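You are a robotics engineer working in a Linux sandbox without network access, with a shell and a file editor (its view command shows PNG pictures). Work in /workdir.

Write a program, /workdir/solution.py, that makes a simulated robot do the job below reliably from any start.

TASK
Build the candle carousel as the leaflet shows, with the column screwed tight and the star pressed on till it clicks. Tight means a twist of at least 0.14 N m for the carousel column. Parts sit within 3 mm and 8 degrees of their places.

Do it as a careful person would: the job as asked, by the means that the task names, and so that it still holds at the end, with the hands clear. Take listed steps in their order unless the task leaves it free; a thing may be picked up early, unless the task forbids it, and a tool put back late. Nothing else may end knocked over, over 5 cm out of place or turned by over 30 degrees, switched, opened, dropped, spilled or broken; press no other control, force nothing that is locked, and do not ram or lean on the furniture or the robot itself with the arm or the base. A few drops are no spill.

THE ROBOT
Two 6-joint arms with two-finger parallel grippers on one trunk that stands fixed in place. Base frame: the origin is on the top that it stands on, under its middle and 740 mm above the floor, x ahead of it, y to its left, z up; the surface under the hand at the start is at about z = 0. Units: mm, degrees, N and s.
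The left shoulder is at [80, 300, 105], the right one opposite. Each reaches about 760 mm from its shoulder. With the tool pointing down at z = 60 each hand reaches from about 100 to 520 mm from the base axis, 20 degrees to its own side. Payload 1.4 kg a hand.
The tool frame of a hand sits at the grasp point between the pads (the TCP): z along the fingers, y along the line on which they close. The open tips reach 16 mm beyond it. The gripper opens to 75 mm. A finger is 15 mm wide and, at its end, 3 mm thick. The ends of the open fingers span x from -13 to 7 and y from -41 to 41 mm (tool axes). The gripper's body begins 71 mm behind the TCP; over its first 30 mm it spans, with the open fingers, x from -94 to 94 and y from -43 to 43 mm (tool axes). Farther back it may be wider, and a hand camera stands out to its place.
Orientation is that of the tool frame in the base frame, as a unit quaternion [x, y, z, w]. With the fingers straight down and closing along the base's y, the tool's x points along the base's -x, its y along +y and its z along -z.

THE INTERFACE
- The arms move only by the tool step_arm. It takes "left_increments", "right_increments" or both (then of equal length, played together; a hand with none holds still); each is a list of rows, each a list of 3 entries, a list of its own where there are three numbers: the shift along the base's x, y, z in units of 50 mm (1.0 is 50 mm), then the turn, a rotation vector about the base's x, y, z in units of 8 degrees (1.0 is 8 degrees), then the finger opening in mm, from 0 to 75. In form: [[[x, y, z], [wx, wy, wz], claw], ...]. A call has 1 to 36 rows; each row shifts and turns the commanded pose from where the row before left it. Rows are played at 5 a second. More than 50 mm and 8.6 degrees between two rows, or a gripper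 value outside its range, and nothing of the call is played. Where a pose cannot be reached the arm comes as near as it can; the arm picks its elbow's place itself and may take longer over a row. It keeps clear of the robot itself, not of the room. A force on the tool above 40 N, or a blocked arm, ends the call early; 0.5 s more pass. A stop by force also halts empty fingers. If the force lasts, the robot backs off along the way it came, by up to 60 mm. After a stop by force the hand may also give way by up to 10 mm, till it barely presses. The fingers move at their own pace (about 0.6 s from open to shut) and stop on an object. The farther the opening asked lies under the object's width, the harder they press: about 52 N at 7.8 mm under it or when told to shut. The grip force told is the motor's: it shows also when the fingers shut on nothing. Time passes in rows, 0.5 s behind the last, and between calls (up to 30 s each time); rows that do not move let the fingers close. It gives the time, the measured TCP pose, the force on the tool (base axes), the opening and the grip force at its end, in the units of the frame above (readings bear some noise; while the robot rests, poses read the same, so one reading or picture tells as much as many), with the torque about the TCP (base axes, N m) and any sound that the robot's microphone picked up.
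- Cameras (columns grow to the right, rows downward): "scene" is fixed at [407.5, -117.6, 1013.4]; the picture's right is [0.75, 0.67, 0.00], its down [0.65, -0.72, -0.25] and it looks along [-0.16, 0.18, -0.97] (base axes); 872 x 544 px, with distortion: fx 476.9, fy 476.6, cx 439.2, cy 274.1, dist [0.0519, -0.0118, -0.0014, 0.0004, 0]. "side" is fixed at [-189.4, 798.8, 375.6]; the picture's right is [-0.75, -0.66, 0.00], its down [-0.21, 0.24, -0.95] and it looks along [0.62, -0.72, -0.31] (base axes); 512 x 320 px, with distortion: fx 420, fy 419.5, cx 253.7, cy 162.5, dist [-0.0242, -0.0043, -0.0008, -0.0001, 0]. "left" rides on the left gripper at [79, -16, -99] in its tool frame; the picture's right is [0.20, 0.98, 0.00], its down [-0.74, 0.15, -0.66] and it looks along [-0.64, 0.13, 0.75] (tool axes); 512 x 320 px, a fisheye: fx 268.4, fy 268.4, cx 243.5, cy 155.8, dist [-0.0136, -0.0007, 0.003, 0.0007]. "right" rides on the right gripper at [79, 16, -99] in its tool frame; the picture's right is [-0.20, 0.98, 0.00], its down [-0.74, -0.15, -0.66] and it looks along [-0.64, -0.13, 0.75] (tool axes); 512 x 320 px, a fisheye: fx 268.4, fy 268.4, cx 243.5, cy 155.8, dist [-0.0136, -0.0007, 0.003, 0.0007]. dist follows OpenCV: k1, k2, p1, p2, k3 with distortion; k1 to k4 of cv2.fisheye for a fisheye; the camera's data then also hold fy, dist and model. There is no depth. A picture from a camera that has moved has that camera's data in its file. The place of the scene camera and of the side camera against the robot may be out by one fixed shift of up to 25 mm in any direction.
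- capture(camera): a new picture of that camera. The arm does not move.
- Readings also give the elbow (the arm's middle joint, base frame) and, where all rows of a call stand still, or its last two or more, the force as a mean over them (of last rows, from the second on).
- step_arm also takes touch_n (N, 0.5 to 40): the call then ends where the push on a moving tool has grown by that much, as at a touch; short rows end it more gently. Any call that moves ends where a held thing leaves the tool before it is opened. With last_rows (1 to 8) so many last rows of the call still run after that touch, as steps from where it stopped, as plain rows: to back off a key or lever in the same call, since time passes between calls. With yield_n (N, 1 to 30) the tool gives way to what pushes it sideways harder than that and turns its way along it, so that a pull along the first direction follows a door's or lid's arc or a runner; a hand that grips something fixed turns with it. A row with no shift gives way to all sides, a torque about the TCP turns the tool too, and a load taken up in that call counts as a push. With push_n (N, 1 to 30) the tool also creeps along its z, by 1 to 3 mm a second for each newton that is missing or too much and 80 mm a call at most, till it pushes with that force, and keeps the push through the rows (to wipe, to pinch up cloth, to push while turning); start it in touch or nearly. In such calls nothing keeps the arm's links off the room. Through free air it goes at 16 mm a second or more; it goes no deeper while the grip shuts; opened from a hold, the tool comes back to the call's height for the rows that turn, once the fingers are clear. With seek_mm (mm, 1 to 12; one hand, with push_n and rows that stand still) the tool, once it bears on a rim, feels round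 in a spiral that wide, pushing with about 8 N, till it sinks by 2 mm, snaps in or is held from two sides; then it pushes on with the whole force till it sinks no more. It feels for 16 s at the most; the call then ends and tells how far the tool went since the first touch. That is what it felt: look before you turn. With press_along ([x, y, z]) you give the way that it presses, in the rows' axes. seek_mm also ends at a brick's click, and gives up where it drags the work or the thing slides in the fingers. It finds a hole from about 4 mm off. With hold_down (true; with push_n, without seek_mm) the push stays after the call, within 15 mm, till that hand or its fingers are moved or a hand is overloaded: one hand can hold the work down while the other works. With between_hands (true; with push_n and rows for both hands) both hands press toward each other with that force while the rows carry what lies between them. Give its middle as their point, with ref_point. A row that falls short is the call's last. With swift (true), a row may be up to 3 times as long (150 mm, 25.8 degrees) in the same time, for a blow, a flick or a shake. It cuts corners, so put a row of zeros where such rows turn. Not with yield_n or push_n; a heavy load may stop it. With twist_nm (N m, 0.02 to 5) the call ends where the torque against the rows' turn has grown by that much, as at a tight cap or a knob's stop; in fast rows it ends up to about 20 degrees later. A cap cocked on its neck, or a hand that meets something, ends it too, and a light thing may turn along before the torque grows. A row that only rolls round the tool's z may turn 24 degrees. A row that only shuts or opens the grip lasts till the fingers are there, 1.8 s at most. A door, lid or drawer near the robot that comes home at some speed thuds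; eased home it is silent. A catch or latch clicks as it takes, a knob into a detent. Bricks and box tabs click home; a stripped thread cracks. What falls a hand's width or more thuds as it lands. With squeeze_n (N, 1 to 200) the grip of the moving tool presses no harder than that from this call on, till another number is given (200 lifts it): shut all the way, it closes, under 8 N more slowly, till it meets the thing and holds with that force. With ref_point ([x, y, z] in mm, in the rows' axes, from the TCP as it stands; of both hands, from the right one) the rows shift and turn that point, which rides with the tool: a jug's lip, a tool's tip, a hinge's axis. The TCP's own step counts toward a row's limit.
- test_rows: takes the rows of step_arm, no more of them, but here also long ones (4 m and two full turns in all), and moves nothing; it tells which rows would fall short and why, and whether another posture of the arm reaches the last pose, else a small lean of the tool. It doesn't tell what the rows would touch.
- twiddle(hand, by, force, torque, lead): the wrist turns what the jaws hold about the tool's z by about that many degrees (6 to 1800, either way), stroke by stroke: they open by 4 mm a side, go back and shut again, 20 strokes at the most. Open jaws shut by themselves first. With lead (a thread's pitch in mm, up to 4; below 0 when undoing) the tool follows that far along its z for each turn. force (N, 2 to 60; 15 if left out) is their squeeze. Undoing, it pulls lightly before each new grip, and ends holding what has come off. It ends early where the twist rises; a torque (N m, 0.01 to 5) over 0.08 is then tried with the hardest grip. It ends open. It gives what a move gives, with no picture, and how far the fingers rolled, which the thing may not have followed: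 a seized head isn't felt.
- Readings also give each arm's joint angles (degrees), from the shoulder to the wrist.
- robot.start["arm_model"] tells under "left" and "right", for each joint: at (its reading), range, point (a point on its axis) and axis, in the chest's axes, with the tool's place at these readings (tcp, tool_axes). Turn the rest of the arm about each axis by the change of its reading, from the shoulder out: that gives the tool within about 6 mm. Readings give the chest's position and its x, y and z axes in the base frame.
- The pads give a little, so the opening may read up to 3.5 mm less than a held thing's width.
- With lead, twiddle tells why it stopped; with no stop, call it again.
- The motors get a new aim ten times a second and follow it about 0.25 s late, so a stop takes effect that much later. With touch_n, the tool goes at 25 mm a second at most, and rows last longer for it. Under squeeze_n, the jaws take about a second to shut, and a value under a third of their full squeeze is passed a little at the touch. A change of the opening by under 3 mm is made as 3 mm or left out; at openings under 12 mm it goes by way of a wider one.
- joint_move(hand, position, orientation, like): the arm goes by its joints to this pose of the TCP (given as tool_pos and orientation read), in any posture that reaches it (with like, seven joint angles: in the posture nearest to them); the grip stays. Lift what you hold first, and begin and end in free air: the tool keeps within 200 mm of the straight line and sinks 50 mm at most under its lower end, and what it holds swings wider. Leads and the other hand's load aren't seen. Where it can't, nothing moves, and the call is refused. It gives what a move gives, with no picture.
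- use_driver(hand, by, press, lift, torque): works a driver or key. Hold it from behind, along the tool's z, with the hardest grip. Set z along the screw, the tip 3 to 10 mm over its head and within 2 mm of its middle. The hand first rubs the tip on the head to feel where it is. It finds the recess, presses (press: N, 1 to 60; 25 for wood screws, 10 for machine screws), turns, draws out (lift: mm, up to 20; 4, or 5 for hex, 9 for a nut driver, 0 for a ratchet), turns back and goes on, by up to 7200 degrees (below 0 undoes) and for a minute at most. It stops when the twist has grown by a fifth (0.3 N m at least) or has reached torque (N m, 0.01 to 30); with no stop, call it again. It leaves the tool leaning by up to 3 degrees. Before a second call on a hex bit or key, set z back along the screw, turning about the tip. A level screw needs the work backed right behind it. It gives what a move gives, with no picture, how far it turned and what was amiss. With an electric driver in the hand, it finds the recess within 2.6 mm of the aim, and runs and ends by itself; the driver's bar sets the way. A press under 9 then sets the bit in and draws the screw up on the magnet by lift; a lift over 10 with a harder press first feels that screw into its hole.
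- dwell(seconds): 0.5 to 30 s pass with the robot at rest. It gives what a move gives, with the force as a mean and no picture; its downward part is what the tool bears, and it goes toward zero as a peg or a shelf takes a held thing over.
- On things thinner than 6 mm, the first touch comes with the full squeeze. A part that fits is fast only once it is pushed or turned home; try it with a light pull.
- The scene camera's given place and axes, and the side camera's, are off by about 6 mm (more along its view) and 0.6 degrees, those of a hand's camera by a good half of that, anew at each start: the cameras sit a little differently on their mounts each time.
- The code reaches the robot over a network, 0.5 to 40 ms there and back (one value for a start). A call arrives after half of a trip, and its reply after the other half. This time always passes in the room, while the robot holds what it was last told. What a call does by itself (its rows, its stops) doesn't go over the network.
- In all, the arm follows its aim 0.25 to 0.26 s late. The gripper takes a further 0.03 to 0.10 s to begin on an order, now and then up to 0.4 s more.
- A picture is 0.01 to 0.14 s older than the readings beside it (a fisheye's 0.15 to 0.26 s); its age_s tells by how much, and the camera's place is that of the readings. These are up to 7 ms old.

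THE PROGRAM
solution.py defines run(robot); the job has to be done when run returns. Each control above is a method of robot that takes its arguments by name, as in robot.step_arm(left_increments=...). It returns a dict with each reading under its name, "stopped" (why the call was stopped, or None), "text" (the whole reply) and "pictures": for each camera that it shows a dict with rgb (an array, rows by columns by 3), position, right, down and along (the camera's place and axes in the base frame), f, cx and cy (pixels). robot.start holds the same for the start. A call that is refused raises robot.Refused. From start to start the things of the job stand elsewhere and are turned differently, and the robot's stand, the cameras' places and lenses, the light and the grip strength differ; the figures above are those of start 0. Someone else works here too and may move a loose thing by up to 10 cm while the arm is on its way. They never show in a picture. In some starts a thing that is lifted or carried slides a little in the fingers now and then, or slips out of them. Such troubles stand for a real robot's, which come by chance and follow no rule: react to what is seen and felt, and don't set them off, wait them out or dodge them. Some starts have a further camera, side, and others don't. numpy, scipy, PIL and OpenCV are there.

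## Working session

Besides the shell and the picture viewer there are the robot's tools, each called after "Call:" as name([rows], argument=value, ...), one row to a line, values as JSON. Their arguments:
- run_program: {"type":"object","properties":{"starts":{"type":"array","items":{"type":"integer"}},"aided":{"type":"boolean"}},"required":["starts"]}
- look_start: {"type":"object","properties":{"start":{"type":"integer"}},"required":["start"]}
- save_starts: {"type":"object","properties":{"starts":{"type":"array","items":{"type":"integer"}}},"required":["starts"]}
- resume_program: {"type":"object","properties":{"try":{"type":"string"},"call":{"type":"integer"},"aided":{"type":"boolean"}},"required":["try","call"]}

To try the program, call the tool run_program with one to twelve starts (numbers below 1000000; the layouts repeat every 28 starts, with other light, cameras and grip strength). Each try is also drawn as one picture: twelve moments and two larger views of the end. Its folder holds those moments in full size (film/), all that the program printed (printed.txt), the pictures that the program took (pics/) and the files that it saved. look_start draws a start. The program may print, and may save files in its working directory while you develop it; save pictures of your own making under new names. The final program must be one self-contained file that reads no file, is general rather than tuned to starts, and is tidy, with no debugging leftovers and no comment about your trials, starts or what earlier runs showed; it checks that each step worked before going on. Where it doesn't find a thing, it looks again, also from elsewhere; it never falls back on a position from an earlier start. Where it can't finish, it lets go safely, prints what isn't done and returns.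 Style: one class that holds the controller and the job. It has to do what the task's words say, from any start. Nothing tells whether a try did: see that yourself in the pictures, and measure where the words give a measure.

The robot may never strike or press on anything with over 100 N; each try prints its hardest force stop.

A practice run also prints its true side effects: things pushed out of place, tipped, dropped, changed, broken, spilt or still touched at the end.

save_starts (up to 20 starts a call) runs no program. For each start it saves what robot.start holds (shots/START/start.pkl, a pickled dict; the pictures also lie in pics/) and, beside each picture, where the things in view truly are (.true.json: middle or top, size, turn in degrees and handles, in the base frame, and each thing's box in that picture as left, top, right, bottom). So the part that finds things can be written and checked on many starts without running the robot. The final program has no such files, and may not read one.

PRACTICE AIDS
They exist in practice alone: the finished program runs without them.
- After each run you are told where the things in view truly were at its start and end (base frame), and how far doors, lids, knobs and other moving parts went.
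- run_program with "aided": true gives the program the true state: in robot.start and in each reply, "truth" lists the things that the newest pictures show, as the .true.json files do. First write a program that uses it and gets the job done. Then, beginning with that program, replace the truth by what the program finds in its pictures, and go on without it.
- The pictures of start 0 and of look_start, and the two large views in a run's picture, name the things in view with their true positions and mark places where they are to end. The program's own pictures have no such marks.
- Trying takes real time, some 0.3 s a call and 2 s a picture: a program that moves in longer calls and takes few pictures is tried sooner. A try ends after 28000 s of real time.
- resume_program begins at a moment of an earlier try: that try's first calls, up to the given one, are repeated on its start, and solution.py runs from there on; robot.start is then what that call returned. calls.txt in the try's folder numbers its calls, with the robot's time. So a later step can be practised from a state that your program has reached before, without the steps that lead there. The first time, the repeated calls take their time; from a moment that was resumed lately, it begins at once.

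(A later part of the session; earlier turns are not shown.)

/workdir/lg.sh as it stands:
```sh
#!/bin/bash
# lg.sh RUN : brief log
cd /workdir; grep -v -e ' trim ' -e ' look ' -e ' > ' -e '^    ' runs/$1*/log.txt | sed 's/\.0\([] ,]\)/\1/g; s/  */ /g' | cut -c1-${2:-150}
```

```bash
cd /workdir && cat src/d_*.py
```

```text
    # ------------------------------------------------------------ room to move

    def angles(self, hand, T):
        """The joint readings at which the hand is truly at T."""
        offset, sag, play = hand.errors
        q = inverse(hand.arm, inv(hand.parent.local) @ T @ inv(hand.local)) - offset - play
        return q - sag * loads(hand.arm, q)

    def balls(self, hand, q, opening=None, load=None):
        """Balls that cover the arm, the hand and its load (a thing and its pose in the hand).

        The fingers' heels are covered also where they are once the fingers have shut on a part.
        """
        opening = hand.gap if opening is None else opening
        offset, sag, _ = hand.errors
        tool, points, axes = forward(hand.arm, q + offset + sag * loads(hand.arm, q))
        finger = np.vstack([FINGER_BALLS, FINGER_BALLS[-8:] - (0, 9, 0, 0)]) + (0, opening / 2, 0, 0)
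        own = [finger, finger * (1, -1, 1, 1), PALM_BALLS, CAMERA_BALLS * (1, -hand.sign, 1, 1)]
        if load is not None:
            skin = carry(load[1], load[0].kind.body.skin)
            own.append(np.c_[skin, np.ones(len(skin))][::len(skin) // 40 + 1])
        own = np.vstack(own)
        links = [points[..., a, :] + t * (points[..., a + 1, :] - points[..., a, :])
                 for a, t in [(0, 0), *product((1, 2), (0, 0.2, 0.4, 0.6, 0.8)), (3, 0), (3, 1)]]
        centres = np.concatenate([carry(tool @ hand.local, own[:, :3]), np.stack(links, -2)], -2)
        return carry(hand.parent.local, centres), np.r_[own[:, 3], np.full(len(links), 43.0)]

    def other(self, hand):
        return self.right if hand is self.left else self.left

    def load(self, hand):
        return hand.held and (hand.held, hand.held.local)

    def surroundings(self, hand, without=(), other_at=None):
        """What a hand has to keep clear of: the things, the mast and the other arm at some angles."""
        skins = [carry(self.pose(thing), thing.kind.body.skin) for thing in self.things
                 if thing.parent not in self.hands and thing is not self.mat and thing not in without]
        other = self.other(hand)
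        centres, radii = self.balls(other, np.atleast_2d(other.q if other_at is None else other_at), 75, self.load(other))
        kept = (radii > 11) | (np.arange(len(radii)) % 8 == 0)
        robot = np.c_[centres[:, kept].reshape(-1, 3), np.tile(radii[kept], len(centres))]
        return Record(tree=cKDTree(np.vstack(skins)), robot=robot, margin=9 if self.troubles else 18,
                      mat=inv(self.pose(self.mat)))

    @staticmethod
    def room(around, centres, radii):
        """The distance of each ball from the things and the robot, and from the table or the mat."""
        things = around.tree.query(centres, distance_upper_bound=85)[0]
        mast = norm(centres[..., :2]) - 55
        flat = centres.reshape(-1, 3)
        squares = np.sum(flat ** 2, 1)[:, None] - 2 * flat @ around.robot[:, :3].T + np.sum(around.robot[:, :3] ** 2, 1)
        robot = (np.sqrt(abs(squares)) - around.robot[:, 3]).min(1).reshape(things.shape) - around.margin
        beyond = abs(carry(around.mat, centres) - (0, 0, 4)) - (400, 150, 4)
        ground = np.minimum(centres[..., 2], norm(np.maximum(beyond, 0)) + np.minimum(beyond.max(-1), 0))
        return np.minimum(np.minimum(things, robot), mast) - radii, ground - radii

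    def clearance(self, hand, q, around, opening=None, load=None, low=False):
        """The least room round the arm at some angles. With low, the fingers may all but touch the table."""
        centres, radii = self.balls(hand, q, opening, load)
        things, ground = self.room(around, centres[:, :-13], radii[:-13])
        elbow = self.room(around, centres[:, -10:], radii[-10:])[0]
        own = norm(centres[:, :-13, None] - centres[:, None, -13:-8]).min(2) - radii[:-13] - 55
        ground = ground * np.where(low & (radii[:-13] < 10), 4, 1)
        return np.min([things.min(1), ground.min(1), elbow.min(1), own.min(1)], 0)

    @staticmethod
    def slack(hand, q):
        """How far the joints are from their limits, and from postures that the arm could not take.

        The wrist bends down less far when it is also bent to a side.
        """
        limits = np.minimum(q - hand.arm.limits[0], hand.arm.limits[1] - q).min(-1)
        wrist = 93 - np.minimum(abs(q[..., 4] - 90) / 5, 7) - q[..., 3] - hand.errors[0, 3]
        return np.min([limits, wrist] + [abs(q - posture).max(-1) - 6 for posture in hand.refused], 0)

    def strain(self, hand, poses, around, opening=None, load=None, low=False, wish=14.0, spare=4.0):
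        """The cost of each row of tool poses: infinite if one is out of reach or touches something."""
        q = self.angles(hand, poses)
        slack = self.slack(hand, q).min(-1)
        costs, fit = np.full(slack.shape, np.inf), slack > spare
        if fit.any():
            room = self.clearance(hand, q[fit].reshape(-1, 6), around, opening, load, low).reshape(fit.sum(), -1).min(1)
            wrist = np.sum(((q[fit][:, 0, 4:] - (90, 0)) / (45, 130)) ** 2, 1)
            costs[fit] = np.where(room > spare * 0.6, np.maximum(1 - room / wish, 0) ** 2 * 6 + 8 / slack[fit] + wrist, np.inf)
        return costs

    def varied(self, costs):
        """Costs with some chance in them after a trouble, so that the next attempt goes another way."""
        return costs + self.dice.uniform(0, min(len(self.troubles), 3), costs.shape)

    def way(self, hand, a, b, step):
        """Angles from a to b, so close that no part of the hand goes more than a step between them."""
        moved = norm(np.diff(self.balls(hand, np.linspace(a, b, 4))[0], axis=0)).sum(0).max()
        return np.linspace(a, b, int(max(moved / step, abs(b - a).max() / 6)) + 2)

    def waypoints(self, hand, ends):
        """Joint angles worth passing: drawn back or lifted from either end, folded up, and strewn between."""
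        dice = np.random.default_rng(0)
        lift, back = grid((0, 35, 80, 140), (0, 45, 100))[1:].T
        drawn = frame(np.outer(lift, UP)) @ forward(hand.arm, ends)[0][:, None] @ frame(-np.outer(back, UP))
        folded = np.c_[np.linspace(*ends[:, 0], 3), np.tile(self.folded(hand)[1:], (3, 1))]
        between = ends[0] + dice.uniform(-0.5, 1.5, (130, 1)).clip(0, 1) * (ends[1] - ends[0])
        strewn = between + dice.uniform(0.2, 1.2, (130, 1)) * dice.normal((0, -22, -4, 6, 0, 0), (14, 20, 16, 18, 6, 10), (130, 6))
        points = np.vstack([inverse(hand.arm, drawn).reshape(-1, 6), folded, strewn])
        return points[self.slack(hand, points) > 4]

    def route(self, hand, goal):
        """Corners of a free way in joint space from where the hand is to a goal, if there is one."""
        around, load, ends = self.surroundings(hand), self.load(hand), np.array([hand.q, goal])
        tight, tips = self.clearance(hand, ends, around, load=load), forward(hand.arm, ends)[0][:, :3, 3]

        def clear(q, margin):
            away = norm(forward(hand.arm, q)[0][:, None, :3, 3] - tips)
            return self.clearance(hand, q, around, load=load) > np.minimum((tight - 2 + margin / 150 * away).min(1), margin)

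        points = self.waypoints(hand, ends)
        for margin in (22, 10):
            nodes = np.vstack([ends, points[clear(points, margin)]])
            lengths, passed = norm((nodes[:, None] - nodes) * (6, 6, 5, 3, 2, 1)) + 25, set()
            for _ in range(150):
                before, path = dijkstra(lengths, indices=1, return_predecessors=True)[1], [0]
                while path[-1] > 1 or len(path) == 1:
                    path.append(before[path[-1]])
                if path[-1] < 0:
                    break
                for a, b in zip(path, path[1:]):
                    if (a, b) not in passed and not all(
                            clear(self.way(hand, nodes[a], nodes[b], step), margin).all() for step in (60, 10)):
                        lengths[a, b] = lengths[b, a] = np.inf
                        lengths[[node for node in (a, b) if node > 1]] += 30
                        break
                    passed.add((a, b))
                else:
                    return nodes[path]
        return None

    # ------------------------------------------------------------ moving

    def play(self, hand, commands, **options):
        """Sends commanded joint angles as rows; returns why it stopped, if it did."""
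        rows = []
        for T in forward(hand.arm, np.clip(commands, *hand.arm.limits + [[0.5], [-0.5]]))[0]:
            shift, spin = T[:3, 3] - hand.aim[:3, 3], rotvec(T[:3, :3] @ hand.aim[:3, :3].T)
            count = int(max(norm(shift) / 48, norm(spin) / 8.4)) + 1
            rows += [[(shift / count / 50).tolist(), (spin / count / 8).tolist(), float(hand.opening)]] * count
            hand.aim = T
        for first in range(0, len(rows), 36):
            reply = self.read(self.robot.step_arm(**{hand.side + "_increments": rows[first:first + 36]}, **options))
            self.clicks += len(re.findall("heard.*(click|snap)", reply["text"]))
            if reply["stopped"] or any("out of reach" in key for key in reply):
                hand.aim = forward(hand.arm, hand.q)[0]
                return reply["stopped"] or "out of reach"
        return None

    def follow(self, hand, path, extra=0.0, free=True, **options):
        """Takes the joints along a path, leading each by its sag and friction, and then lets the lead go."""
        start, path = hand.q, np.array([hand.q, *path])
        offset, sag, friction = hand.lag.T
        rests = path - offset - sag * loads(hand.arm, path)
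        heading, commands = np.zeros(6), []
        for step, rest in zip(np.diff(path, axis=0), rests[1:]):
            heading = np.where(abs(step) > 0.01, np.sign(step), heading)
            if not commands:
                commands.append(rests[0] + heading * friction * 0.8)
            commands.append(rest + heading * (friction + extra))
        stopped = self.play(hand, commands + [commands[-1], rests[-1]], **options)
        miss = hand.q - path[-1]
        if stopped == "out of reach" and abs(miss).max() > 1.5:
            hand.refused += [hand.q, path[-1]]
        if free and (stopped not in (None, "out of reach") or abs(miss).max() > 4):
            raise RuntimeError(f"the {hand.name} was held up: {stopped}")
        if free and not stopped:
            self.learn_lag(hand, path[-1] - start, heading, miss - heading * extra)
        return stopped

    @staticmethod
    def learn_lag(hand, moved, heading, miss):
        """Updates each joint's offset, sag and friction from how far it came to rest off its aim."""
        hand.lag_doubt[:, 0, 0] += min(0.008 * norm(moved), 0.3) ** 2 + 0.05 ** 2
        hand.lag_doubt[:, 2, 2] += min(0.002 * norm(moved), 0.05) ** 2
        H = np.c_[np.ones(6), hand.loads, -heading]
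        PH = np.einsum("jab,jb->ja", hand.lag_doubt, H)
        gain = PH / (np.sum(PH * H, 1) + SCATTER ** 2)[:, None] * (abs(moved) > 0.3)[:, None]
        hand.lag += gain * miss.clip(-1.2, 1.2)[:, None]
        hand.lag_doubt -= gain[:, :, None] * PH[:, None]
        hand.lag[:, 0] += 0.4 * miss * (heading == 0)
        bias = hand.lag[:, 0] + hand.lag[:, 1] * hand.loads
        hand.lag[:, 0] += bias.clip(-1.8, 1.8) - bias
        hand.lag[:, 2] = hand.lag[:, 2].clip(0.1, 1.5)

    def travel(self, hand, goal):
        """Goes round everything to some joint angles."""
        if abs(goal - hand.q).max() < 1.5:
            return
        corners, path = self.route(hand, goal), []
        if corners is None:
            raise RuntimeError(f"no free way for the {hand.name}")
        for a, b in zip(corners, corners[1:]):
            t = np.linspace(0, 1, len(self.way(hand, a, b, 32)) + 1)[1:, None]
            path += list(a + (b - a) * (t - np.sin(2 * np.pi * t) / 9))
        self.follow(hand, path)

    def slide(self, hand, T, step=8.0, **options):
        """Takes the hand straight to a pose."""
        start = self.pose(hand)
        change = np.r_[T[:3, 3] - start[:3, 3], rotvec(T[:3, :3] @ start[:3, :3].T)]
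        count = int(max(norm(change[:3]) / step, norm(change[3:]) / 5)) + 2
        path = self.angles(hand, np.array([nudge(start, change * t) for t in np.linspace(0, 1, count + 1)[1:]]))
        if self.slack(hand, path[-1]) < 0:
            raise RuntimeError(f"out of the {hand.name}'s reach")
        return self.follow(hand, path, **options)

    def trim(self, hand, goal, point, weights, tries=8):
        """Steps single joints till the weighted error of a point in the hand is under 1 in every row.

        A joint moves in jumps and sticks again a little off its aim, so as few are moved as will do.
        Returns whether it had to move.
        """
        extra, choices = np.zeros(6), grid(*[(0, 1)] * 6)[1:]
        for attempt in range(tries):
            J = weights @ jacobian(hand.arm, hand.q, carry(forward(hand.arm, hand.q)[0], point))
            error = J @ (goal - hand.q)
            if abs(error).max() < 1:
                return attempt > 0
            used = J * choices[:, None]
            across = np.swapaxes(used, 1, 2)
            steps = np.linalg.solve(across @ used + 0.05 * np.eye(6), (across @ error)[..., None])[..., 0]
            steps = np.sign(steps) * np.maximum(abs(steps), 0.32) * choices
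            costs = np.sum((error - steps @ J.T) ** 2, 1) + 0.4 * choices @ np.sum((J * SCATTER) ** 2, 0)
            if abs(error[:3]).max() < 1 and costs.min() > error @ error:
                return attempt > 0
            step, before = steps[costs.argmin()], hand.q
            self.follow(hand, before + np.outer((1 / 2, 1), step), extra)
            extra = np.where((step != 0) & ((hand.q - before) * np.sign(step) < 0.1), extra + 0.12, 0)
        if abs(J @ (goal - hand.q)).max() > 2.2:
            hand.refused.append(goal)
            raise RuntimeError(f"something is in the way of the {hand.name}")
        return True

    def press(self, hand, point, forces, done):
        """Bears straight down at a point of the hand with one force after another, till a test is passed.

        Each joint is led by as much as it gives under its share, so that the hand keeps its attitude.
        """
        offset, sag, friction = hand.lag.T
        rest = hand.q - offset - sag * hand.loads
        levers = jacobian(hand.arm, hand.q, carry(forward(hand.arm, hand.q)[0], point))[2] / RAD / 1000
        for force in forces:
            lead = -levers * force / STIFFNESS
            if done() or self.play(hand, [rest + lead + np.clip(lead, -friction, friction) / 2] * 2):
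                return

    def grip(self, hand, opening, **options):
        hand.opening = opening
        rows = [[[0, 0, 0], [0, 0, 0], float(opening)]] * (1 if opening else 4)
        self.read(self.robot.step_arm(**{hand.side + "_increments": rows}, **options))

    def stand_off(self, hand, goal):
        """Goes to some joint angles in free air; empty fingers then open wide, out of the camera's way."""
        self.travel(hand, goal)
        if not hand.held and hand.opening < 75:
            self.grip(hand, 75)

    @staticmethod
    def folded(hand, outward=15):
        return np.array([outward * hand.sign * np.sign(hand.arm.axes[0, 2]), -42, 100, 70, 90, 0])

    def park(self, hand, outward=15):
        """Folds an arm up and turns it away from the work."""
        self.stand_off(hand, self.folded(hand, outward))

    def watch(self, hand, target, distances, elevations, across=None, worker_at=None, without=()):
        """Brings a hand's camera to a place with a free view of a point, if so wished across a direction.

        Tells whether there is such a place.
        """
        towards = target - hand.arm.points[0]
        bearing = np.arctan2(towards[1], towards[0]) / RAD
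        distance, elevation, azimuth = grid(distances, elevations, bearing + np.arange(-75, 76, 15)).T
        sights = (turn(azimuth) @ turn(elevation, (0, 1, 0)))[:, :3, 0]
        poses = pointing(azimuth - 8 * hand.sign, 60 - elevation)
        poses[:, :3, 3] = target - distance[:, None] * sights - poses[:, :3, :3] @ hand.eye.local[:3, 3]
        costs = self.strain(hand, poses[:, None], self.surroundings(hand, other_at=worker_at), 75, wish=35)
        around = self.surroundings(hand, without, worker_at)
        around.robot, around.margin = around.robot[around.robot[:, 3] > 11], 0
        rays = target - sights[:, None] * np.arange(25, 200, 8)[:, None]
        costs += np.maximum(12 - self.room(around, rays, 0)[0].min(1), 0) / 2
        costs += abs(distance - distances[0]) / 50 + abs(elevation - elevations[0]) / 25
        if across is not None:
            costs += 6 * (unit(sights[:, :2]) @ unit(across[:2])) ** 2
        for index in np.argsort(self.varied(costs))[:min(np.isfinite(costs).sum(), 12):3]:
            goal = self.angles(hand, poses[index])
            if self.route(hand, goal) is not None:
                self.stand_off(hand, goal)
                return True
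        return False
```

```bash
cd /workdir && cat src/c_*.py; cat dev/off.py
```

```text
class CarouselBuilder:
    """The controller and the job."""

    def __init__(self, robot):
        self.robot = robot
        self.covariance = np.zeros((0, 0))
        self.things, self.fastened = [], []
        self.clicks, self.worker, self.troubles, self.dice = 0, None, [], np.random.default_rng(0)
        self.hands = self.left, self.right = self.add_hand("left"), self.add_hand("right")
        self.read(robot.start)
        for hand in self.hands:
            hand.aim = forward(hand.arm, hand.q)[0]
        picture = robot.start["pictures"]["scene"]
        u, _, v = np.linalg.svd(np.transpose([picture["right"], picture["down"], picture["along"]]))
        self.scene = self.add_node("scene", None, frame(picture["position"], u @ v), (15, 15, 15, 0.6, 0.6, 0.6))
        self.mat, self.dish, self.leaflet, self.rack = map(self.add_thing, ("mat", "dish", "leaflet", "rack"))
        self.candles = [self.add_thing("candle", self.rack, frame((x, 0, 4.6))) for x in HOLES]
        self.wheel, self.yoke, self.star, self.collar, *self.bells, self.column = map(
            self.add_thing, ("wheel", "yoke", "star", "collar", "bell", "bell", "column"))

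    # ------------------------------------------------------------ what is believed

    def add_states(self, spreads):
        count = len(self.covariance)
        self.covariance = np.pad(self.covariance, (0, len(spreads)))
        slots = np.arange(count, len(self.covariance))
        self.covariance[slots, slots] = np.square(spreads)
        return slots

    def add_node(self, name, parent, local, spreads, kind=None):
        """A frame that hangs on a parent frame, with an uncertain pose."""
        return Record(name=name, parent=parent, local=local, slots=self.add_states(spreads), kind=kind, arm=None)

    def add_hand(self, name):
        """An arm: its base and tool frames, and its joints' offsets, sag and backlash are uncertain."""
        start = self.robot.start
        arm = arm_from(start["arm_model"][name], np.array(start["chest position"]))
        base = self.add_node(name + " base", None, np.eye(4), np.ones(6))
        self.loosen(base, (3, 3, 3, 0.4, 0.4, 0.4), arm.points[0], afresh=True)
        hand = self.add_node(name + " hand", base, np.eye(4), (1, 1, 1, 1, 1, 1))
        hand.arm, hand.side, hand.sign = arm, name, np.sign(arm.points[0, 1])
        hand.errors = np.zeros((3, 6))
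        hand.error_slots = self.add_states(np.r_[np.repeat((1.4, 2.8), 3), np.full(6, 0.25), BACKLASH])
        hand.eye = self.add_node(name, hand, MOUNTS[name], (4, 4, 4, 0.35, 0.35, 0.35))
        hand.lag = np.c_[np.zeros((6, 2)), FRICTION]
        hand.lag_doubt = np.tile(np.diag(np.square((0.5, 0.15, 0.15))), (6, 1, 1))
        hand.q, hand.held, hand.opening, hand.refused = None, None, 75.0, []
        return hand

    def add_thing(self, kind, parent=None, local=NOWHERE):
        """lost: its place is not known; seat: where it is to be mounted."""
        number = sum(thing.kind is KINDS[kind] for thing in self.things)
        thing = self.add_node(f"{kind} {number + 1}" if number else kind, parent, local, (1, 1, 0.3, 1, 1, 1), KINDS[kind])
        thing.lost, thing.seat, thing.attempts, thing.misses = parent is None, None, 0, 0
        self.things.append(thing)
        return thing

    def loosen(self, node, spreads, pivot=None, afresh=False):
        """Adds to the uncertainty of a node's pose, turning about a pivot in its parent's frame."""
        lever = np.eye(6)
        if pivot is not None:
            lever[:3, 3:] = skew(pivot - node.local[:3, 3]) * RAD
        if afresh:
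            self.covariance[node.slots] = self.covariance[:, node.slots] = 0
        self.covariance[np.ix_(node.slots, node.slots)] += lever * np.square(spreads) @ lever.T

    def locate(self, node, change):
        """A node's pose after a change of the state, and the twist that each state gives it."""
        if node is None:
            return np.eye(4), np.zeros((6, len(change)))
        T, twists = self.locate(node.parent, change)
        if node.arm:
            offset, sag, play = node.errors + change[node.error_slots].reshape(3, 6)
            tool, points, axes = forward(node.arm, node.q + offset + sag * node.loads + play)
            axes = axes @ T[:3, :3].T
            joints = np.vstack([np.cross(carry(T, points), axes).T * RAD, axes.T])
            twists[:, node.error_slots] = np.hstack([joints, joints * node.loads, joints])
            T = T @ tool
        R = T[:3, :3]
        T = T @ nudge(node.local, change[node.slots])
        twists[:3, node.slots[:3]] = twists[3:, node.slots[3:]] = R
        twists[:3, node.slots[3:]] = skew(T[:3, 3]) @ R * RAD
        return T, twists

    def pose(self, node):
        return self.locate(node, np.zeros(len(self.covariance)))[0]

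    def attach(self, thing, parent, pose):
        thing.parent, thing.local = parent, inv(self.pose(parent)) @ pose

    def rides_on(self, thing, node):
        return thing is not None and (thing is node or self.rides_on(thing.parent, node))

    def read(self, reply):
        """Takes over the arms' readings. A joint that has moved may have taken up its backlash anew."""
        for hand in self.hands:
            q = np.delete(reply[hand.side + "_joint angles"], 2)
            tool = forward(hand.arm, q)[0]
            R = Rotation.from_quat(reply[hand.side + "_orientation"]).as_matrix()
            miss = np.r_[reply[hand.side + "_tool_pos"] - tool[:3, 3], rotvec(R @ tool[:3, :3].T)]
            J = jacobian(hand.arm, q, tool[:3, 3])
            q = q + np.linalg.solve(J.T @ J + 3 * np.eye(6), J.T @ miss)
            if hand.q is not None:
                kept, slots = np.exp(-abs(q - hand.q) / 1.0), hand.error_slots[12:]
                hand.errors[2] *= kept
                self.covariance[slots] *= kept[:, None]
                self.covariance[:, slots] *= kept
                self.covariance[slots, slots] += (1 - kept ** 2) * BACKLASH ** 2
            hand.q, hand.loads = q, loads(hand.arm, q)
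            hand.gap, hand.force = reply[hand.side + "_opening"], np.array(reply[hand.side + "_contact_force"])
            hand.torque = np.array(reply[hand.side + "_torque"])
        return reply

    # ------------------------------------------------------------ seeing

    def view(self, eye, picture=None):
        picture = picture or self.robot.capture(camera=eye.name)["pictures"][eye.name]
        image = cv2.GaussianBlur(255 * (picture["rgb"].astype(np.float32) / 255) ** 0.8, (0, 0), 0.6)
        return Record(eye=eye, picture=picture, image=image, maps=None, open=np.ones(image.shape[:2], bool),
                      grippers={hand.name: gripper(-hand.sign, hand.gap) for hand in self.hands})

    def screens(self, view, change):
        """The bodies that can hide others, each with its node and pose."""
        return [(node, node.kind.body if node.kind else view.grippers[node.name], self.locate(node, change)[0])
                for node in [*self.hands, *self.things]
                if node is not self.mat and (node.kind or view.eye is not self.scene)]

    def edges(self, view, camera, node, T, screens, spacing=3.0):
        """The points and tangents of a node's edges that the camera should see when it is at T."""
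        body = node.kind.body if node.kind else view.grippers[node.name]
        eye = carry(inv(T), camera[:3, 3])
        distance = max(norm(eye - body.middle), 60)
        points, tangents, normals = outline(body, eye, spacing * distance / view.picture["f"])
        local = carry(inv(camera) @ T, points)
        pixels = project(view.picture, local)
        seen = inside(view.picture, pixels) & sample(view.open, pixels, False) & (local[:, 2] > 0.45 * norm(local))
        probes = points + 0.12 * normals
        for other, screen, at in [(None, body, T)] + [s for s in screens if s[0] is not node] if node.kind else []:
            M = inv(at) @ T
            seen[seen] = ~hidden(screen, carry(M, eye), carry(M, probes[seen]))
        return carry(T, points[seen]), tangents[seen] @ T[:3, :3].T

    @staticmethod
    def imaged(view, camera, points, tangents):
        """The pixels and normals of edge points, and how the pixels follow the points."""
        local = carry(inv(camera), points)
        pixels = project(view.picture, local[:, None] + np.vstack([np.zeros(3), 0.01 * camera[:3, :3]]))
        flow = (pixels[:, 1:] - pixels[:, :1]) / 0.01
        return pixels[:, 0], unit(np.einsum("nk,nkj->nj", tangents, flow))[:, ::-1] * [1, -1], flow

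    def refine(self, views, nodes, change=None, reach=6.0, rounds=6):
        """Fits the state to the edges in the views; it changes nothing."""
        prior = np.linalg.inv(self.covariance)
        change = np.zeros(len(prior)) if change is None else change.copy()
        edges, reaches = {}, {}
        for step in range(rounds):
            information, pull, tally = prior.copy(), -prior @ change, {node.name: np.zeros(2) for node in nodes}
            placed = {node.name: self.locate(node, change) for node in nodes}
            for view in views:
                camera, camera_twists = self.locate(view.eye, change)
                screens = self.screens(view, change) if step in (0, rounds - 3) else None
                for node in nodes:
                    key, (T, twists) = (view.eye.name, node.name), placed[node.name]
                    if screens is not None:
                        points, tangents = self.edges(view, camera, node, T, screens)
                        edges[key] = carry(inv(T), points), tangents @ T[:3, :3]
                    if len(edges[key][0]) < 6:
                        continue
                    points, twists = carry(T, edges[key][0]), twists - camera_twists
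                    pixels, normals, flow = self.imaged(view, camera, points, edges[key][1] @ T[:3, :3].T)
                    slope = np.einsum("nkj,nj->nk", flow, normals)
                    J = np.c_[slope, np.cross(points, slope) * RAD]
                    doubt = np.sqrt(np.mean(np.sum(J @ (twists @ self.covariance @ twists.T) * J, 1)))
                    within = reaches.setdefault(key, np.clip(2 * doubt, 1.5, reach)) ** max(1 - step / (rounds - 2), 0)
                    offset, clear = match(view.image, pixels, normals, within)
                    weight = clear / (1 + (offset / 0.6 / within) ** 2) / (1.2 * within ** 2) / (1 + clear.sum() / 150)
                    information += twists.T @ (J.T * weight @ J) @ twists
                    pull += twists.T @ (J.T @ (weight * offset))
                    tally[node.name] += clear @ (abs(offset) < 0.9), len(offset)
            change += np.linalg.solve(information, pull)
        return Record(change=change, information=information, surprise=change @ prior @ change,
                      scores={name: hits / max(count, 20) for name, (hits, count) in tally.items()},
                      counts={name: count for name, (_, count) in tally.items()})

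    def accept(self, fit):
        for hand in self.hands:
            hand.errors += fit.change[hand.error_slots].reshape(3, 6)
        for node in [self.scene, *self.things] + [n for hand in self.hands for n in (hand, hand.parent, hand.eye)]:
            node.local = nudge(node.local, fit.change[node.slots])
        covariance = np.linalg.inv(fit.information)
        self.covariance = (covariance + covariance.T) / 2

    def scan(self, view, node, T, changes, pivot=None, screens=()):
        """How well the picture's edges bear out each small change of a node's pose T."""
        if view.maps is None:
            view.maps = edge_maps(view.image)
        camera = self.pose(view.eye)
        points, tangents = self.edges(view, camera, node, T, screens)
        if len(points) < 12:
            return np.zeros(len(changes))
        chosen = np.linspace(0, len(points) - 1, min(len(points), 90)).astype(int)
        pixels, normals, flow = self.imaged(view, camera, points[chosen], tangents[chosen])
        levers = points[chosen] - (T[:3, 3] if pivot is None else pivot)
        flow = np.concatenate([flow, np.cross(levers[:, :, None], flow, axis=1) * RAD], 1).astype(np.float32)
        u, v = ((changes.astype(np.float32) @ flow[..., k].T + (pixels[:, k] + 0.5).astype(np.float32)).astype(np.int32)
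                for k in (0, 1))
        direction = np.round(np.arctan2(normals[:, 1], normals[:, 0]) / np.pi * 12).astype(int) % 12
        _, height, width = view.maps.shape
        return view.maps[direction, v.clip(0, height - 1), u.clip(0, width - 1)].mean(1)

    def regain(self, views, node, spreads, pivot, axes=np.eye(3)):
        """Searches round a node's pose, turning it about a pivot of its own, and returns the best fit."""
        dice, still = np.random.default_rng(0), np.zeros(len(self.covariance))
        screens, poses = [self.screens(view, still) for view in views], [self.pose(node)]
        for count, scale, kept in ((40000, 1, 8), (4000, 0.3, 5), (2000, 0.1, 3)):
            rated = []
            for T in poses:
                changes = ((dice.normal(size=(count, 6)) * spreads * scale).reshape(-1, 3) @ axes.T).reshape(-1, 6)
                changes[0], at = 0, carry(T, pivot)
                ratings = sum(self.scan(view, node, T, changes, at, hiding) for view, hiding in zip(views, screens))
                rated += [(ratings[i], nudge(frame(at), changes[i]) @ frame(-at) @ T)
                          for i in peaks(ratings, changes, kept if scale == 1 else 1, 7)]
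            poses = [T for _, T in sorted(rated, key=lambda entry: -entry[0])[:kept]]
        fits = []
        for moved in inv(self.pose(node.parent)) @ np.array(poses + [self.pose(node)]):
            moved = unspun(node.kind, moved, node.local)
            change = still.copy()
            change[node.slots] = np.r_[moved[:3, 3] - node.local[:3, 3], rotvec(moved[:3, :3] @ node.local[:3, :3].T)]
            fits.append(self.refine(views, [node], change, 3.0, 7))
        return max(fits, key=lambda fit: fit.scores[node.name])

    def observe(self, views, *wanted):
        """Updates the state from the wanted things and those around them; tells which wanted ones are amiss.

        The last one has to be in view; the others count only if they are.
        """
        eyes = np.array([self.pose(view.eye)[:3, 3] for view in views])
        nodes = list(wanted)
        for thing in self.things:
            near = norm(eyes - self.pose(thing)[:3, 3]).min() < 380
            if thing not in wanted and (near or thing is self.mat) and thing is not self.leaflet and not thing.lost:
                nodes.append(thing)
            if thing.parent is None:
                self.loosen(thing, (0.1, 0.1, 0.01, 0.01, 0.01, 0.05))
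        fit = self.refine(views, nodes)
        built = [node.name for node in nodes
                 if self.rides_on(node, self.dish) and (node is not wanted[-1] or node is self.column)]
        firm = sum((fit.scores[name] - 0.36) * fit.counts[name] for name in built) > 0
        seen = [node for node in nodes if fit.scores[node.name] > (0.2 if firm and node.name in built else CLEAR)]
        amiss = [node for node in wanted if node not in seen and (fit.counts[node.name] > 60 or node is wanted[-1])]
        if any(fit.counts[node.name] for node in nodes if node not in seen):
            fit = self.refine(views, seen, fit.change, 2.0, 4)
        self.accept(fit)
        return amiss

import os; os.environ["OPENBLAS_NUM_THREADS"]="1"
import sys,json,os,glob; sys.path.insert(0,'/workdir')
exec(''.join(open(f).read() for f in sorted(glob.glob('/workdir/src/[a-f]_*.py')))+open('/workdir/dev/devhooks.py').read())
os.chdir('/workdir/tmp')
class Rb: start={}; Refused=Exception
def load(run,tag):
    s,kw=restore(Rb(),glob.glob(f'/workdir/runs/{run}*')[0]+f'/state_{tag}.pkl'); s.f=sys.stdout; return s
def snap(path):
    s,kw=restore(Rb(),path); s.f=sys.stdout; s.robot.truth=kw['truth']; views=[]
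    for eye,pic,op in kw['views']:
        v=s.view(eye,pic); views.append(v)
        if op is not None: v.open=op
    return s,views,kw['things']
def snaps(run,pat='*'): return sorted(glob.glob(f'/workdir/runs/{run}*/st/{pat}*'))
```

```bash
cd /workdir && ./lg.sh 035_start8 170 | head -90; ls runs/035_start8/st | head -80; cat dev/devhooks.py
```

```text
 6 1 eye left [0.8 0.87] [-3.2 3.53 3.05]
 12 1 eye right [0.87 0.83] [-2.98 -3.35 3.66]
 21 7 hunt mat scene True [0.85 0.85 0.85 0.64 0.63] [271. -39. 7.] yaw 90 tilt 0 TRUE ([290, -50, 4], -90, 0)
 21 13 hunt dish scene True [0.75 0.76 0.61 0.75 0.76] [294. -18. 21.] yaw -12 tilt 0 TRUE ([311, -28, 21], -13, 0)
 21 17 hunt leaflet scene True [0.77 0.67 0.65 0.66 0.67] [500. 101. 132.] yaw -90 tilt 0 TRUE ([548, 95, 133], -91, 0)
 21 21 hunt rack scene True [0.78 0.78 0.78 0.53 0.54] [191. 203. 18.] yaw 91 tilt 0 TRUE ([220, 200, 18], -90, 0)
 21 23 hunt wheel scene True [0.87 0.87 0.88 0.87 0.88] [ 374. -395. 20.] yaw 31 tilt 0 TRUE ([399, -400, 20], 75, 0)
 21 26 hunt yoke scene True [0.67 0.66 0.5 0.67 0.43] [ 224. -190. 23.] yaw 12 tilt 0 TRUE ([250, -194, 23], -169, 0)
 21 27 hunt star scene True [0.81 0.48 0.41 0.34 0.37] [328. 183. 15.] yaw 9 tilt 101 TRUE ([359, 177, 15], 7, 100)
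 21 28 hunt collar scene True [0.85 0.51 0.49 0.34 0.43] [258. 301. 19.] yaw -0 tilt 0 TRUE ([289, 297, 19], -139, 0)
 21 32 hunt bell scene True [0.69 0.5 0.57 0.56 0.67] [ 183. -264. 20.] yaw 0 tilt 0 TRUE ([208, -266, 20], 110, 0)
 21 36 hunt bell 2 scene False [0.43 0.29 0.36 0.48 0.36] [ 0. 0. -8988.] yaw 0 tilt 0 TRUE ([208, -266, 20], 110, 0)
 21 37 hunt column scene True [0.64 0.66 0.66 0.64 0.34] [ 354. -190. 97.] yaw -0 tilt 0 TRUE ([380, -195, 97], -90, 0)
 29 40 hunt column right True [0.65 0.65 0.29 0.42 0.36] [ 378. -193. 97.] yaw 1 tilt 0 TRUE ([380, -195, 97], -90, 0)
 49 47 hunt wheel right True [0.64 0.63 0.63 0.63 0.64] [ 398. -395. 20.] yaw 31 tilt 0 TRUE ([399, -400, 20], 75, 0)
 51 50 hunt yoke right True [0.72 0.73 0.33 0.72 0.33] [ 248. -191. 22.] yaw 12 tilt 0 TRUE ([250, -194, 23], -169, 0)
 54 53 hunt star left True [0.49 0.23 0.51 0.24 0.51] [353. 183. 15.] yaw 6 tilt 99 TRUE ([359, 177, 15], 7, 100)
 63 58 hunt bell 2 scene True [0.71 0.43 0.66 0.54 0.53] [ 174. -462. 12.] yaw 0 tilt 15 TRUE ([172, -463, 17], -160, 16)
 66 60 hunt bell 2 right True [0.66 0.65 0.66 0.31 0.31] [ 172. -462. 15.] yaw -0 tilt 14 TRUE ([172, -463, 17], -160, 16)
 66 60 CHECKPOINT column_0 call 66
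 68 62 hunt column right True [0.6 0.59 0.59 0.32 0.59] [ 378. -190. 97.] yaw -4 tilt 0 TRUE ([380, -195, 97], -90, 0)
 68 63 plan column left tilt 50 stop None
 72 63 recover column True [0.47 0.47 0.48 0.46] 291 moved [ 1.6 -0.9 0. ] [-0. 0. 0.]
 83 64 grip column gap 25.7 pad in part [-0.3 0.3 76.9]
 91 66 reply ['stopped in row 8 (left hand): the held thing left the tool']
 91 66 !! RuntimeError('the left hand was held up: stopped in row 8 (left hand): the held thing left the tool; the commanded pose is now the measured one') 
 96 67 recover dish True [0.62 0.62 0.62 0.62] 517 moved [0. 0.1 0. ] [-0. 0. -0.2]
 96 67 recover column via dish False
 101 69 recover dish True [0.53 0.54 0.53 0.53] 480 moved [ 0.1 -0.1 0. ] [-0. 0. 0.3]
 101 69 recover column via dish False
 101 71 hunt column left False [0.15 0.16 0.23 0.16 0.21] [307. -23. 115.] yaw 2 tilt 0 TRUE ([288, -5, 105], -92, 0)
 111 73 hunt column scene False [0.56 0.33 0.26 0.13 0.2 ] [307. -23. 115.] yaw 2 tilt 0 TRUE ([288, -5, 105], -92, 0)
 114 74 recover dish False [0. 0. 0. 0.] 0 moved [0. 0. 0.] [0. 0. 0.]
 114 74 recover column via dish False
 114 74 hunt column right False [] [307. -23. 115.] yaw 2 tilt 0 TRUE ([288, -5, 105], -92, 0)
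 117 74 recover dish False [0. 0. 0. 0.] 0 moved [0. 0. 0.] [0. 0. 0.]
 117 74 recover column via dish False
 117 76 hunt column left False [0.08 0.17 0.13 0.11 0.12] [307. -23. 115.] yaw 3 tilt 0 TRUE ([288, -5, 105], -92, 0)
 120 77 recover dish False [0. 0. 0. 0.] 0 moved [0. 0. 0.] [0. 0. 0.]
 120 77 recover column via dish False
 120 77 hunt column left False [0.2] [307. -23. 115.] yaw 3 tilt 0 TRUE ([288, -5, 105], -92, 0)
 122 78 recover dish True [0.6 0.6 0.6 0.6] 693 moved [0. 0. 0.] [-0.1 0. -0.1]
 122 78 recover column via dish False
 122 80 hunt column left False [0.41 0.37 0.41 0.39 0.42] [307. -23. 115.] yaw 2 tilt 0 TRUE ([288, -5, 105], -92, 0)
 124 81 recover dish True [0.56 0.56 0.56 0.56] 568 moved [0.1 0.1 0. ] [-0. -0. -0.1]
 124 81 recover column via dish False
 124 82 hunt column left False [0.27 0.4 0.63 0.69 0.24] [307. -22. 115.] yaw 2 tilt 0 TRUE ([288, -5, 105], -92, 0)
 127 83 recover dish True [0.65 0.64 0.65 0.65] 607 moved [-0.1 -0.1 0. ] [ 0. -0. -0.1]
 127 83 recover column via dish False
 127 85 hunt column right False [0.19 0.33 0.32 0.28 0.31] [307. -23. 115.] yaw 2 tilt 0 TRUE ([288, -5, 105], -92, 0)
 129 86 recover dish True [0.61 0.61 0.61 0.61] 393 moved [-0.5 -0.2 0. ] [ 0. -0.1 -0.3]
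 129 86 recover column via dish False
 129 87 hunt column right False [0.21 0.23 0.25 0.22 0.07] [306. -23. 115.] yaw 2 tilt 0 TRUE ([288, -5, 105], -92, 0)
 132 88 recover dish True [0.53 0.53 0.53 0.53] 558 moved [ 0.3 0. -0. ] [-0. -0. 0.3]
 132 88 recover column via dish False
 132 89 hunt column left False [0.66 0.6 0.64 0.42 0.37] [306. -22. 115.] yaw 2 tilt 0 TRUE ([288, -5, 105], -92, 0)
 134 90 recover dish True [0.59 0.59 0.6 0.59] 306 moved [-0.3 0.1 -0. ] [0. 0. 0.7]
 134 90 recover column via dish False
 134 91 hunt column left False [] [306. -22. 115.] yaw 3 tilt 0 TRUE ([288, -5, 105], -92, 0)
 137 91 recover dish True [0.58 0.58 0.58 0.59] 164 moved [-0.2 -0.2 -0. ] [0. 0. 0.]
 137 91 recover column via dish False
 137 93 hunt column right False [0.27 0.27 0.26 0.26 0.17] [306. -23. 115.] yaw 3 tilt 0 TRUE ([288, -5, 105], -92, 0)
 139 93 recover dish False [0. 0. 0. 0.] 0 moved [0. 0. 0.] [0. 0. 0.]
 139 93 recover column via dish False
 139 93 hunt column right False [] [306. -23. 115.] yaw 3 tilt 0 TRUE ([288, -5, 105], -92, 0)
 142 94 recover dish False [0. 0. 0. 0.] 0 moved [0. 0. 0.] [0. 0. 0.]
 142 94 recover column via dish False
 142 94 hunt column left False [0.07] [306. -23. 115.] yaw 3 tilt 0 TRUE ([288, -5, 105], -92, 0)
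 144 95 recover dish True [0.64 0.64 0.62 0.65] 78 moved [-0.9 1.8 -0. ] [-0. -0. -0.1]
 144 95 recover column via dish False
 144 96 hunt column left False [0.29 0.46 0.29 0.37 0.39] [305. -21. 115.] yaw 3 tilt 0 TRUE ([288, -5, 105], -92, 0)
 147 96 recover dish False [0. 0. 0. 0.] 0 moved [0. 0. 0.] [0. 0. 0.]
 147 96 recover column via dish False
 147 97 hunt column right False [0.28 0.2 0.16] [305. -21. 115.] yaw 3 tilt 0 TRUE ([288, -5, 105], -92, 0)
 149 97 recover dish False [0. 0. 0. 0.] 0 moved [0. 0. 0.] [0. 0. 0.]
 149 97 recover column via dish False
 149 99 hunt column right False [0.28 0.33 0.29 0.22 0.27] [305. -21. 115.] yaw 3 tilt 0 TRUE ([288, -5, 105], -92, 0)
 152 100 recover dish False [0. 0. 0. 0.] 0 moved [0. 0. 0.] [0. 0. 0.]
 152 100 recover column via dish False
 152 102 hunt column left False [0.15 0.12 0.18 0.08 0.16] [305. -21. 115.] yaw 3 tilt 0 TRUE ([288, -5, 105], -92, 0)
 154 102 recover dish False [0. 0. 0. 0.] 0 moved [0. 0. 0.] [0. 0. 0.]
 154 102 recover column via dish False
 154 102 hunt column left False [] [305. -21. 115.] yaw 3 tilt 0 TRUE ([288, -5, 105], -92, 0)
 154 102 !! RuntimeError("the column can't be found") 
 157 103 recover dish True [0.6 0.6 0.6 0.6] 518 moved [ 0. -0. 0.] [ 0. 0. -0.1]
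 157 103 recover column via dish False
 162 105 recover dish True [0.58 0.58 0.58 0.58] 494 moved [ 0. -0. 0.] [-0. 0. 0.2]
 162 105 recover column via dish False
 162 106 hunt column left False [0.21 0.15 0.18 0.22 0.16] [306. -22. 115.] yaw 2 tilt 0 TRUE ([288, -5, 105], -92, 0)
 172 108 hunt column scene False [0.58 0.26 0.29 0.17 0.16] [306. -22. 115.] yaw 2 tilt 0 TRUE ([288, -5, 105], -92, 0)
0021_0_hunt_bell.pkl
0021_0_hunt_bell2.pkl
0021_0_hunt_collar.pkl
0021_0_hunt_column.pkl
0021_0_hunt_dish.pkl
0021_0_hunt_leaflet.pkl
0021_0_hunt_mat.pkl
0021_0_hunt_rack.pkl
0021_0_hunt_star.pkl
0021_0_hunt_wheel.pkl
0021_0_hunt_yoke.pkl
0024_0_observe_dish.pkl
0027_0_observe_dish.pkl
0029_0_hunt_column.pkl
0029_0_observe_mat.pkl
0032_0_observe_dish.pkl
0034_0_observe_dish.pkl
0036_0_observe_dish.pkl
0038_0_observe_dish.pkl
0041_0_observe_dish.pkl
0043_0_observe_dish.pkl
0045_0_observe_dish.pkl
0047_0_observe_dish.pkl
0049_0_hunt_wheel.pkl
0049_0_observe_mat.pkl
0051_0_hunt_yoke.pkl
0051_0_observe_mat.pkl
0054_0_hunt_star.pkl
0054_0_observe_mat.pkl
0063_0_hunt_bell2.pkl
0066_0_hunt_bell2.pkl
0066_0_observe_mat.pkl
0068_0_hunt_column.pkl
0068_0_observe_mat.pkl
0072_0_observe_column.pkl
0072_0_recover_column.pkl
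0074_0_observe_column.pkl
0082_0_observe_column.pkl
0085_0_observe_column.pkl
0087_0_observe_column.pkl
0090_0_observe_column.pkl
0096_0_observe_column.pkl
0096_0_recover_dish.pkl
0096_1_observe_column.pkl
0098_0_observe_dish.pkl
0101_0_hunt_column.pkl
0101_0_observe_column.pkl
0101_0_recover_dish.pkl
0101_1_observe_column.pkl
0111_0_hunt_column.pkl
0114_0_hunt_column.pkl
0114_0_observe_column.pkl
0114_0_recover_dish.pkl
0117_0_hunt_column.pkl
0117_0_observe_column.pkl
0117_0_recover_dish.pkl
0120_0_hunt_column.pkl
0120_0_observe_column.pkl
0120_0_recover_dish.pkl
0122_0_hunt_column.pkl
0122_0_observe_column.pkl
0122_0_recover_dish.pkl
0122_1_observe_column.pkl
0124_0_hunt_column.pkl
0124_0_observe_column.pkl
0124_0_recover_dish.pkl
0124_1_observe_column.pkl
0127_0_hunt_column.pkl
0127_0_observe_column.pkl
0127_0_recover_dish.pkl
0127_1_observe_column.pkl
0129_0_hunt_column.pkl
0129_0_observe_column.pkl
0129_0_recover_dish.pkl
0129_1_observe_column.pkl
0132_0_hunt_column.pkl
0132_0_observe_column.pkl
0132_0_recover_dish.pkl
0132_1_observe_column.pkl
0134_0_hunt_column.pkl

# ================= development only =================
import os, pickle, time, traceback, sys
np.set_printoptions(precision=2, suppress=True, linewidth=200)
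TRUE = {'carousel dish':'dish','carousel column':'column','chime bell':'bell','carousel collar':'collar','bell yoke':'yoke','vane wheel':'wheel','top star':'star','short red candle':'candle','candle rack':'rack','blue prep board':'mat','carousel leaflet':'leaflet'}
class Spy:
    def __init__(s, robot, dev): s.r=robot; s.start=robot.start; s.dev=dev; s.Refused=robot.Refused; s.n=0; s.truth=robot.start.get('truth'); s.time=0
    def __getattr__(s, name):
        f=getattr(s.r,name)
        def call(**kw):
            rep=f(**kw); s.n+=1; s.last=rep; s.time=rep.get('time',s.time)
            if rep.get('truth'): s.truth=rep['truth']
            if name!='capture':
                odd=[l for l in rep['text'].split('\n') if l and not l.startswith(('time','left_','right_','chest','truth')) and 'allow a turn' not in l]
                if odd or rep['stopped']: s.dev.log('  reply',[l.replace('; the commanded pose is now the measured one','') for l in odd] or rep['stopped'])
            return rep
        return call
class Dev(CarouselBuilder):
    def __init__(s, robot):
        s.f=open('log.txt','w'); s.depth=0; s.shots=0; os.makedirs('ov',exist_ok=True); s.views=None
        super().__init__(Spy(robot,s))
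    def log(s,*a):
        print(f'{s.robot.n:4d} {time.process_time():5.0f}',' '*s.depth,*a,file=s.f,flush=True)
    def true(s,*names):
        return [(t['name'].split()[-1],t['centre'],t['yaw'],t['tilt']) for t in s.robot.truth or [] if TRUE.get(t['name']) in names]
    def seed(s, noise=0):
        used=[]
        for t in sorted(s.robot.start['truth'],key=lambda t:t['name']!='blue prep board'):
            if t['name'] not in TRUE or TRUE[t['name']]=='candle': continue
            k=TRUE[t['name']]; R=rot([0,0,t['yaw']])
            if k=='star' or t['tilt']>60: R=R@rot([t['tilt'],0,0])
            elif t['tilt']>2:
                M=s.pose(s.mat); c=carry(inv(M),t['centre']); i=np.argmax(abs(c[:2])-(400,150)); out=M[:3,i]*np.sign(c[i])
                if k=='yoke' and t['tilt']<10: out=R[:,0]*np.sign(R[:,0]@out)
                R=rot(np.cross(UP,out)*t['tilt'])@R
            T=frame(np.array(t['centre'])-R[:,2]*t['size'][2]/2,R)
            th=[x for x in s.things if x.kind is KINDS[k] and x.lost][0]; th.lost=False; s.lay(th,T)
    def view(s,eye,picture=None):
        v=super().view(eye,picture); v.n=s.robot.n; return v
    def refine(s,views,nodes,*a,**k):
        fit=super().refine(views,nodes,*a,**k); fit.views=views; fit.nodes=nodes; s.fits.append(fit) if hasattr(s,'fits') else None; return fit
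    def draw(s,views,tag=''):
        for v in views:
            z=2; im=cv2.resize(v.picture['rgb'][:,:,::-1],None,fx=z,fy=z,interpolation=cv2.INTER_CUBIC); cam=s.pose(v.eye); sc=s.screens(v,np.zeros(len(s.covariance)))
            for n in s.things+([v.eye.parent] if tag=='f' else []):
                P,_=s.edges(v,cam,n,s.pose(n),sc,4)
                for u in project(v.picture,carry(inv(cam),P)): cv2.circle(im,tuple(np.round(((u+.5)*z-.5)*8).astype(int).tolist()),6,(255,0,255) if n.parent not in s.hands else (0,255,0),-1,cv2.LINE_AA,3)
            cv2.imwrite(f'ov/{v.n:04d}{v.eye.name[0]}.jpg',im if v.eye.name=='scene' else im[::-1,::-1],[1,85])
    def calibrate_eye(s,hand):
        s.fits=[]; super().calibrate_eye(hand); s.draw(s.fits[-1].views,'f')
        s.log('eye',hand.side,np.array([f.scores[hand.name] for f in s.fits]),hand.eye.local[:3,3]-MOUNTS[hand.side][:3,3])
    def trim(s,hand,goal,point,weights,tries=8):
        e=lambda: weights@jacobian(hand.arm,hand.q,carry(forward(hand.arm,hand.q)[0],point))@(goal-hand.q)
        e0=e(); n=s.robot.n; r=super().trim(hand,goal,point,weights,tries); s.log('trim',e0.round(1),'->',e().round(1) if r else '',s.robot.n-n); return r
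    def tell(s,part):
        seat=part.seat; M=inv(s.place_of(part,seat))@s.pose(part); s.log('offset',M[:3,3].round(1),'rot',rotvec(M[:3,:3]).round(1),'F',part.parent.force if part.parent in s.hands else '',s.true(part.name.split()[0])[:2] if part.kind is not KINDS['candle'] else '')
    def snap(s,op,views,*things):
        if not hasattr(s.robot.r,'capture'): return
        os.makedirs('st',exist_ok=True); k=0
        while os.path.exists(name:=f"st/{s.robot.n:04d}_{k}_{op}_{things[-1].name.replace(' ','')}.pkl"): k+=1
        s.dump(name,dict(op=op,views=[(v.eye,v.picture,None if v.open.all() else v.open) for v in views],things=things,truth=s.robot.truth))
    def hunt(s,view,thing):
        s.snap('hunt',[view],thing); s.fits=[]; r=super().hunt(view,thing); s.draw([view])
        s.log('hunt',thing.name,view.eye.name,r,np.array([f.scores[thing.name] for f in s.fits]).reshape(-1,4).max(1),s.where(thing)); return r
    def where(s,thing):
        T=s.pose(thing); c=carry(T,thing.kind.body.middle); tr=s.true(thing.name.split()[0])
        return f'{c.round()} yaw {np.degrees(np.arctan2(T[1,0],T[0,0])):.0f} tilt {np.degrees(np.arccos(T[2,2])):.0f}'+(f' TRUE {min(tr,key=lambda t:norm(c-t[1]))[1:]}' if tr else '')
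    def recover(s,views,thing,doubt=12):
        if thing is s.column and thing.parent is s.dish:
            r=super().recover(views,thing,doubt); s.log('recover column via dish',r); return r
        s.snap('recover',views,thing); s.fits=[]; T=s.pose(thing); r=super().recover(views,thing,doubt); s.draw(views); M=inv(T)@s.pose(thing)
        s.log('recover',thing.name,r,np.array([f.scores[thing.name] for f in s.fits]),int(s.fits[0].counts[thing.name]),'moved',M[:3,3].round(1),rotvec(M[:3,:3]).round(1)); return r
    def observe(s,views,*wanted):
        s.snap('observe',views,*wanted); s.fits=[]; r=super().observe(views,*wanted); f=s.fits[0]; s.draw(views)
        s.log('look',' '.join(f"{n}:{f.scores[n]:.2f}/{int(f.counts[n])}" for n in f.scores if f.counts[n] and (n in [w.name for w in wanted] or f.scores[n]<.4)),f'sur {f.surprise:.0f}',*(['AMISS']+[t.name for t in r] if r else []))
        if wanted[-1].seat and s.offset(wanted[-1],wanted[-1].seat)[:2].__abs__().max()<15 and wanted[-1].parent is not None and len(wanted)>1: s.tell(wanted[-1])
        return r
    def complete(s,part):
        if s.fault(part): s.checkpoint(part.name.replace(' ','')+f'_{part.attempts}')
        return super().complete(part)
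    def plan(s,part,seat):
        h,g,stop=super().plan(part,seat); s.log('plan',part.name,h.side,'tilt',round(np.degrees(np.arccos(-g[2,2]))*np.sign(-g[2,0])),'stop',None if stop is None else (stop[:3,3].round(),stop[:3,2].round(1))); return h,g,stop
    def take_over(s,hand,part):
        try: super().take_over(hand,part)
        finally: s.log('grip',part.name,'gap',hand.gap,'pad in part',carry(inv(part.local),PAD).round(1))
def traced(name):
    f=getattr(Dev,name)
    def g(s,*a,**k):
        s.log('>',name,*[x.name for x in a if hasattr(x,'name')]); s.depth+=1
        try: return f(s,*a,**k)
        except Exception as e:
            if not getattr(e,'told',0): s.log('!!',repr(e),'' if isinstance(e,RuntimeError) else traceback.format_exc()[-900:]); e.told=1
            raise
        finally: s.depth-=1
    setattr(Dev,name,g)
for n in 'pick put_down come_over enter lower release calibrate_arm screw click mount find overview back_off lift inspect survey'.split():
    if hasattr(Dev,n): traced(n)
def logged_follow(s,hand,path,extra=0.0,free=True,**k):
    q0=hand.q.copy(); fr=hand.lag.copy()
    try: return CarouselBuilder.follow(s,hand,path,extra,free,**k)
    finally:
        if getattr(s,'moves',None) is None: s.moves=open('moves.txt','w')
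        print(s.robot.n,hand.side[0],len(path),'want',np.array(path[-1])-q0,'miss',hand.q-path[-1],'b',fr[:,0]+fr[:,1]*hand.loads,'f',fr[:,2],'ex',np.max(extra),file=s.moves,flush=True)
Dev.follow=logged_follow
def checkpoint(s,tag,**kw):
    if not hasattr(s.robot.r,'capture'): return
    s.dump(f'state_{tag}.pkl',kw); s.log('CHECKPOINT',tag,'call',s.robot.n)
def dump(s,name,kw):
    names={id(v):k for k,v in KINDS.items()}
    class P(pickle.Pickler):
        def persistent_id(self,o): return names.get(id(o))
    with open(name,'wb') as f: P(f).dump(({k:v for k,v in s.__dict__.items() if k not in('robot','f','moves','fits','views','survey','checkpoint')},kw,s.robot.n))
def restore(robot,path):
    class U(pickle.Unpickler):
        def persistent_load(self,k): return KINDS[k]
    s=Dev.__new__(Dev); d,kw,n=U(open(path,'rb')).load(); s.__dict__.update(dict(clicks=0,worker=None,dice=np.random.default_rng(0)),**d); s.troubles=s.troubles if isinstance(d.get('troubles'),list) else []; [t.__dict__.setdefault('misses',0) for t in s.things]; s.f=open('log.txt','w'); os.makedirs('ov',exist_ok=True); s.robot=Spy(robot,s); s.robot.n=n; s.depth=0
    return s,kw
Dev.checkpoint=checkpoint; Dev.dump=dump
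def logged_route(s,hand,goal):
    r=CarouselBuilder.route(s,hand,goal)
    if r is None: s.log('ROUTE',hand.q.round(),goal.round(),s.clearance(hand,np.array([hand.q,goal]),s.surroundings(hand),load=s.load(hand)),s.pose(hand)[:3,3].round(),s.pose(s.other(hand))[:3,3].round())
    return r
Dev.route=logged_route
```

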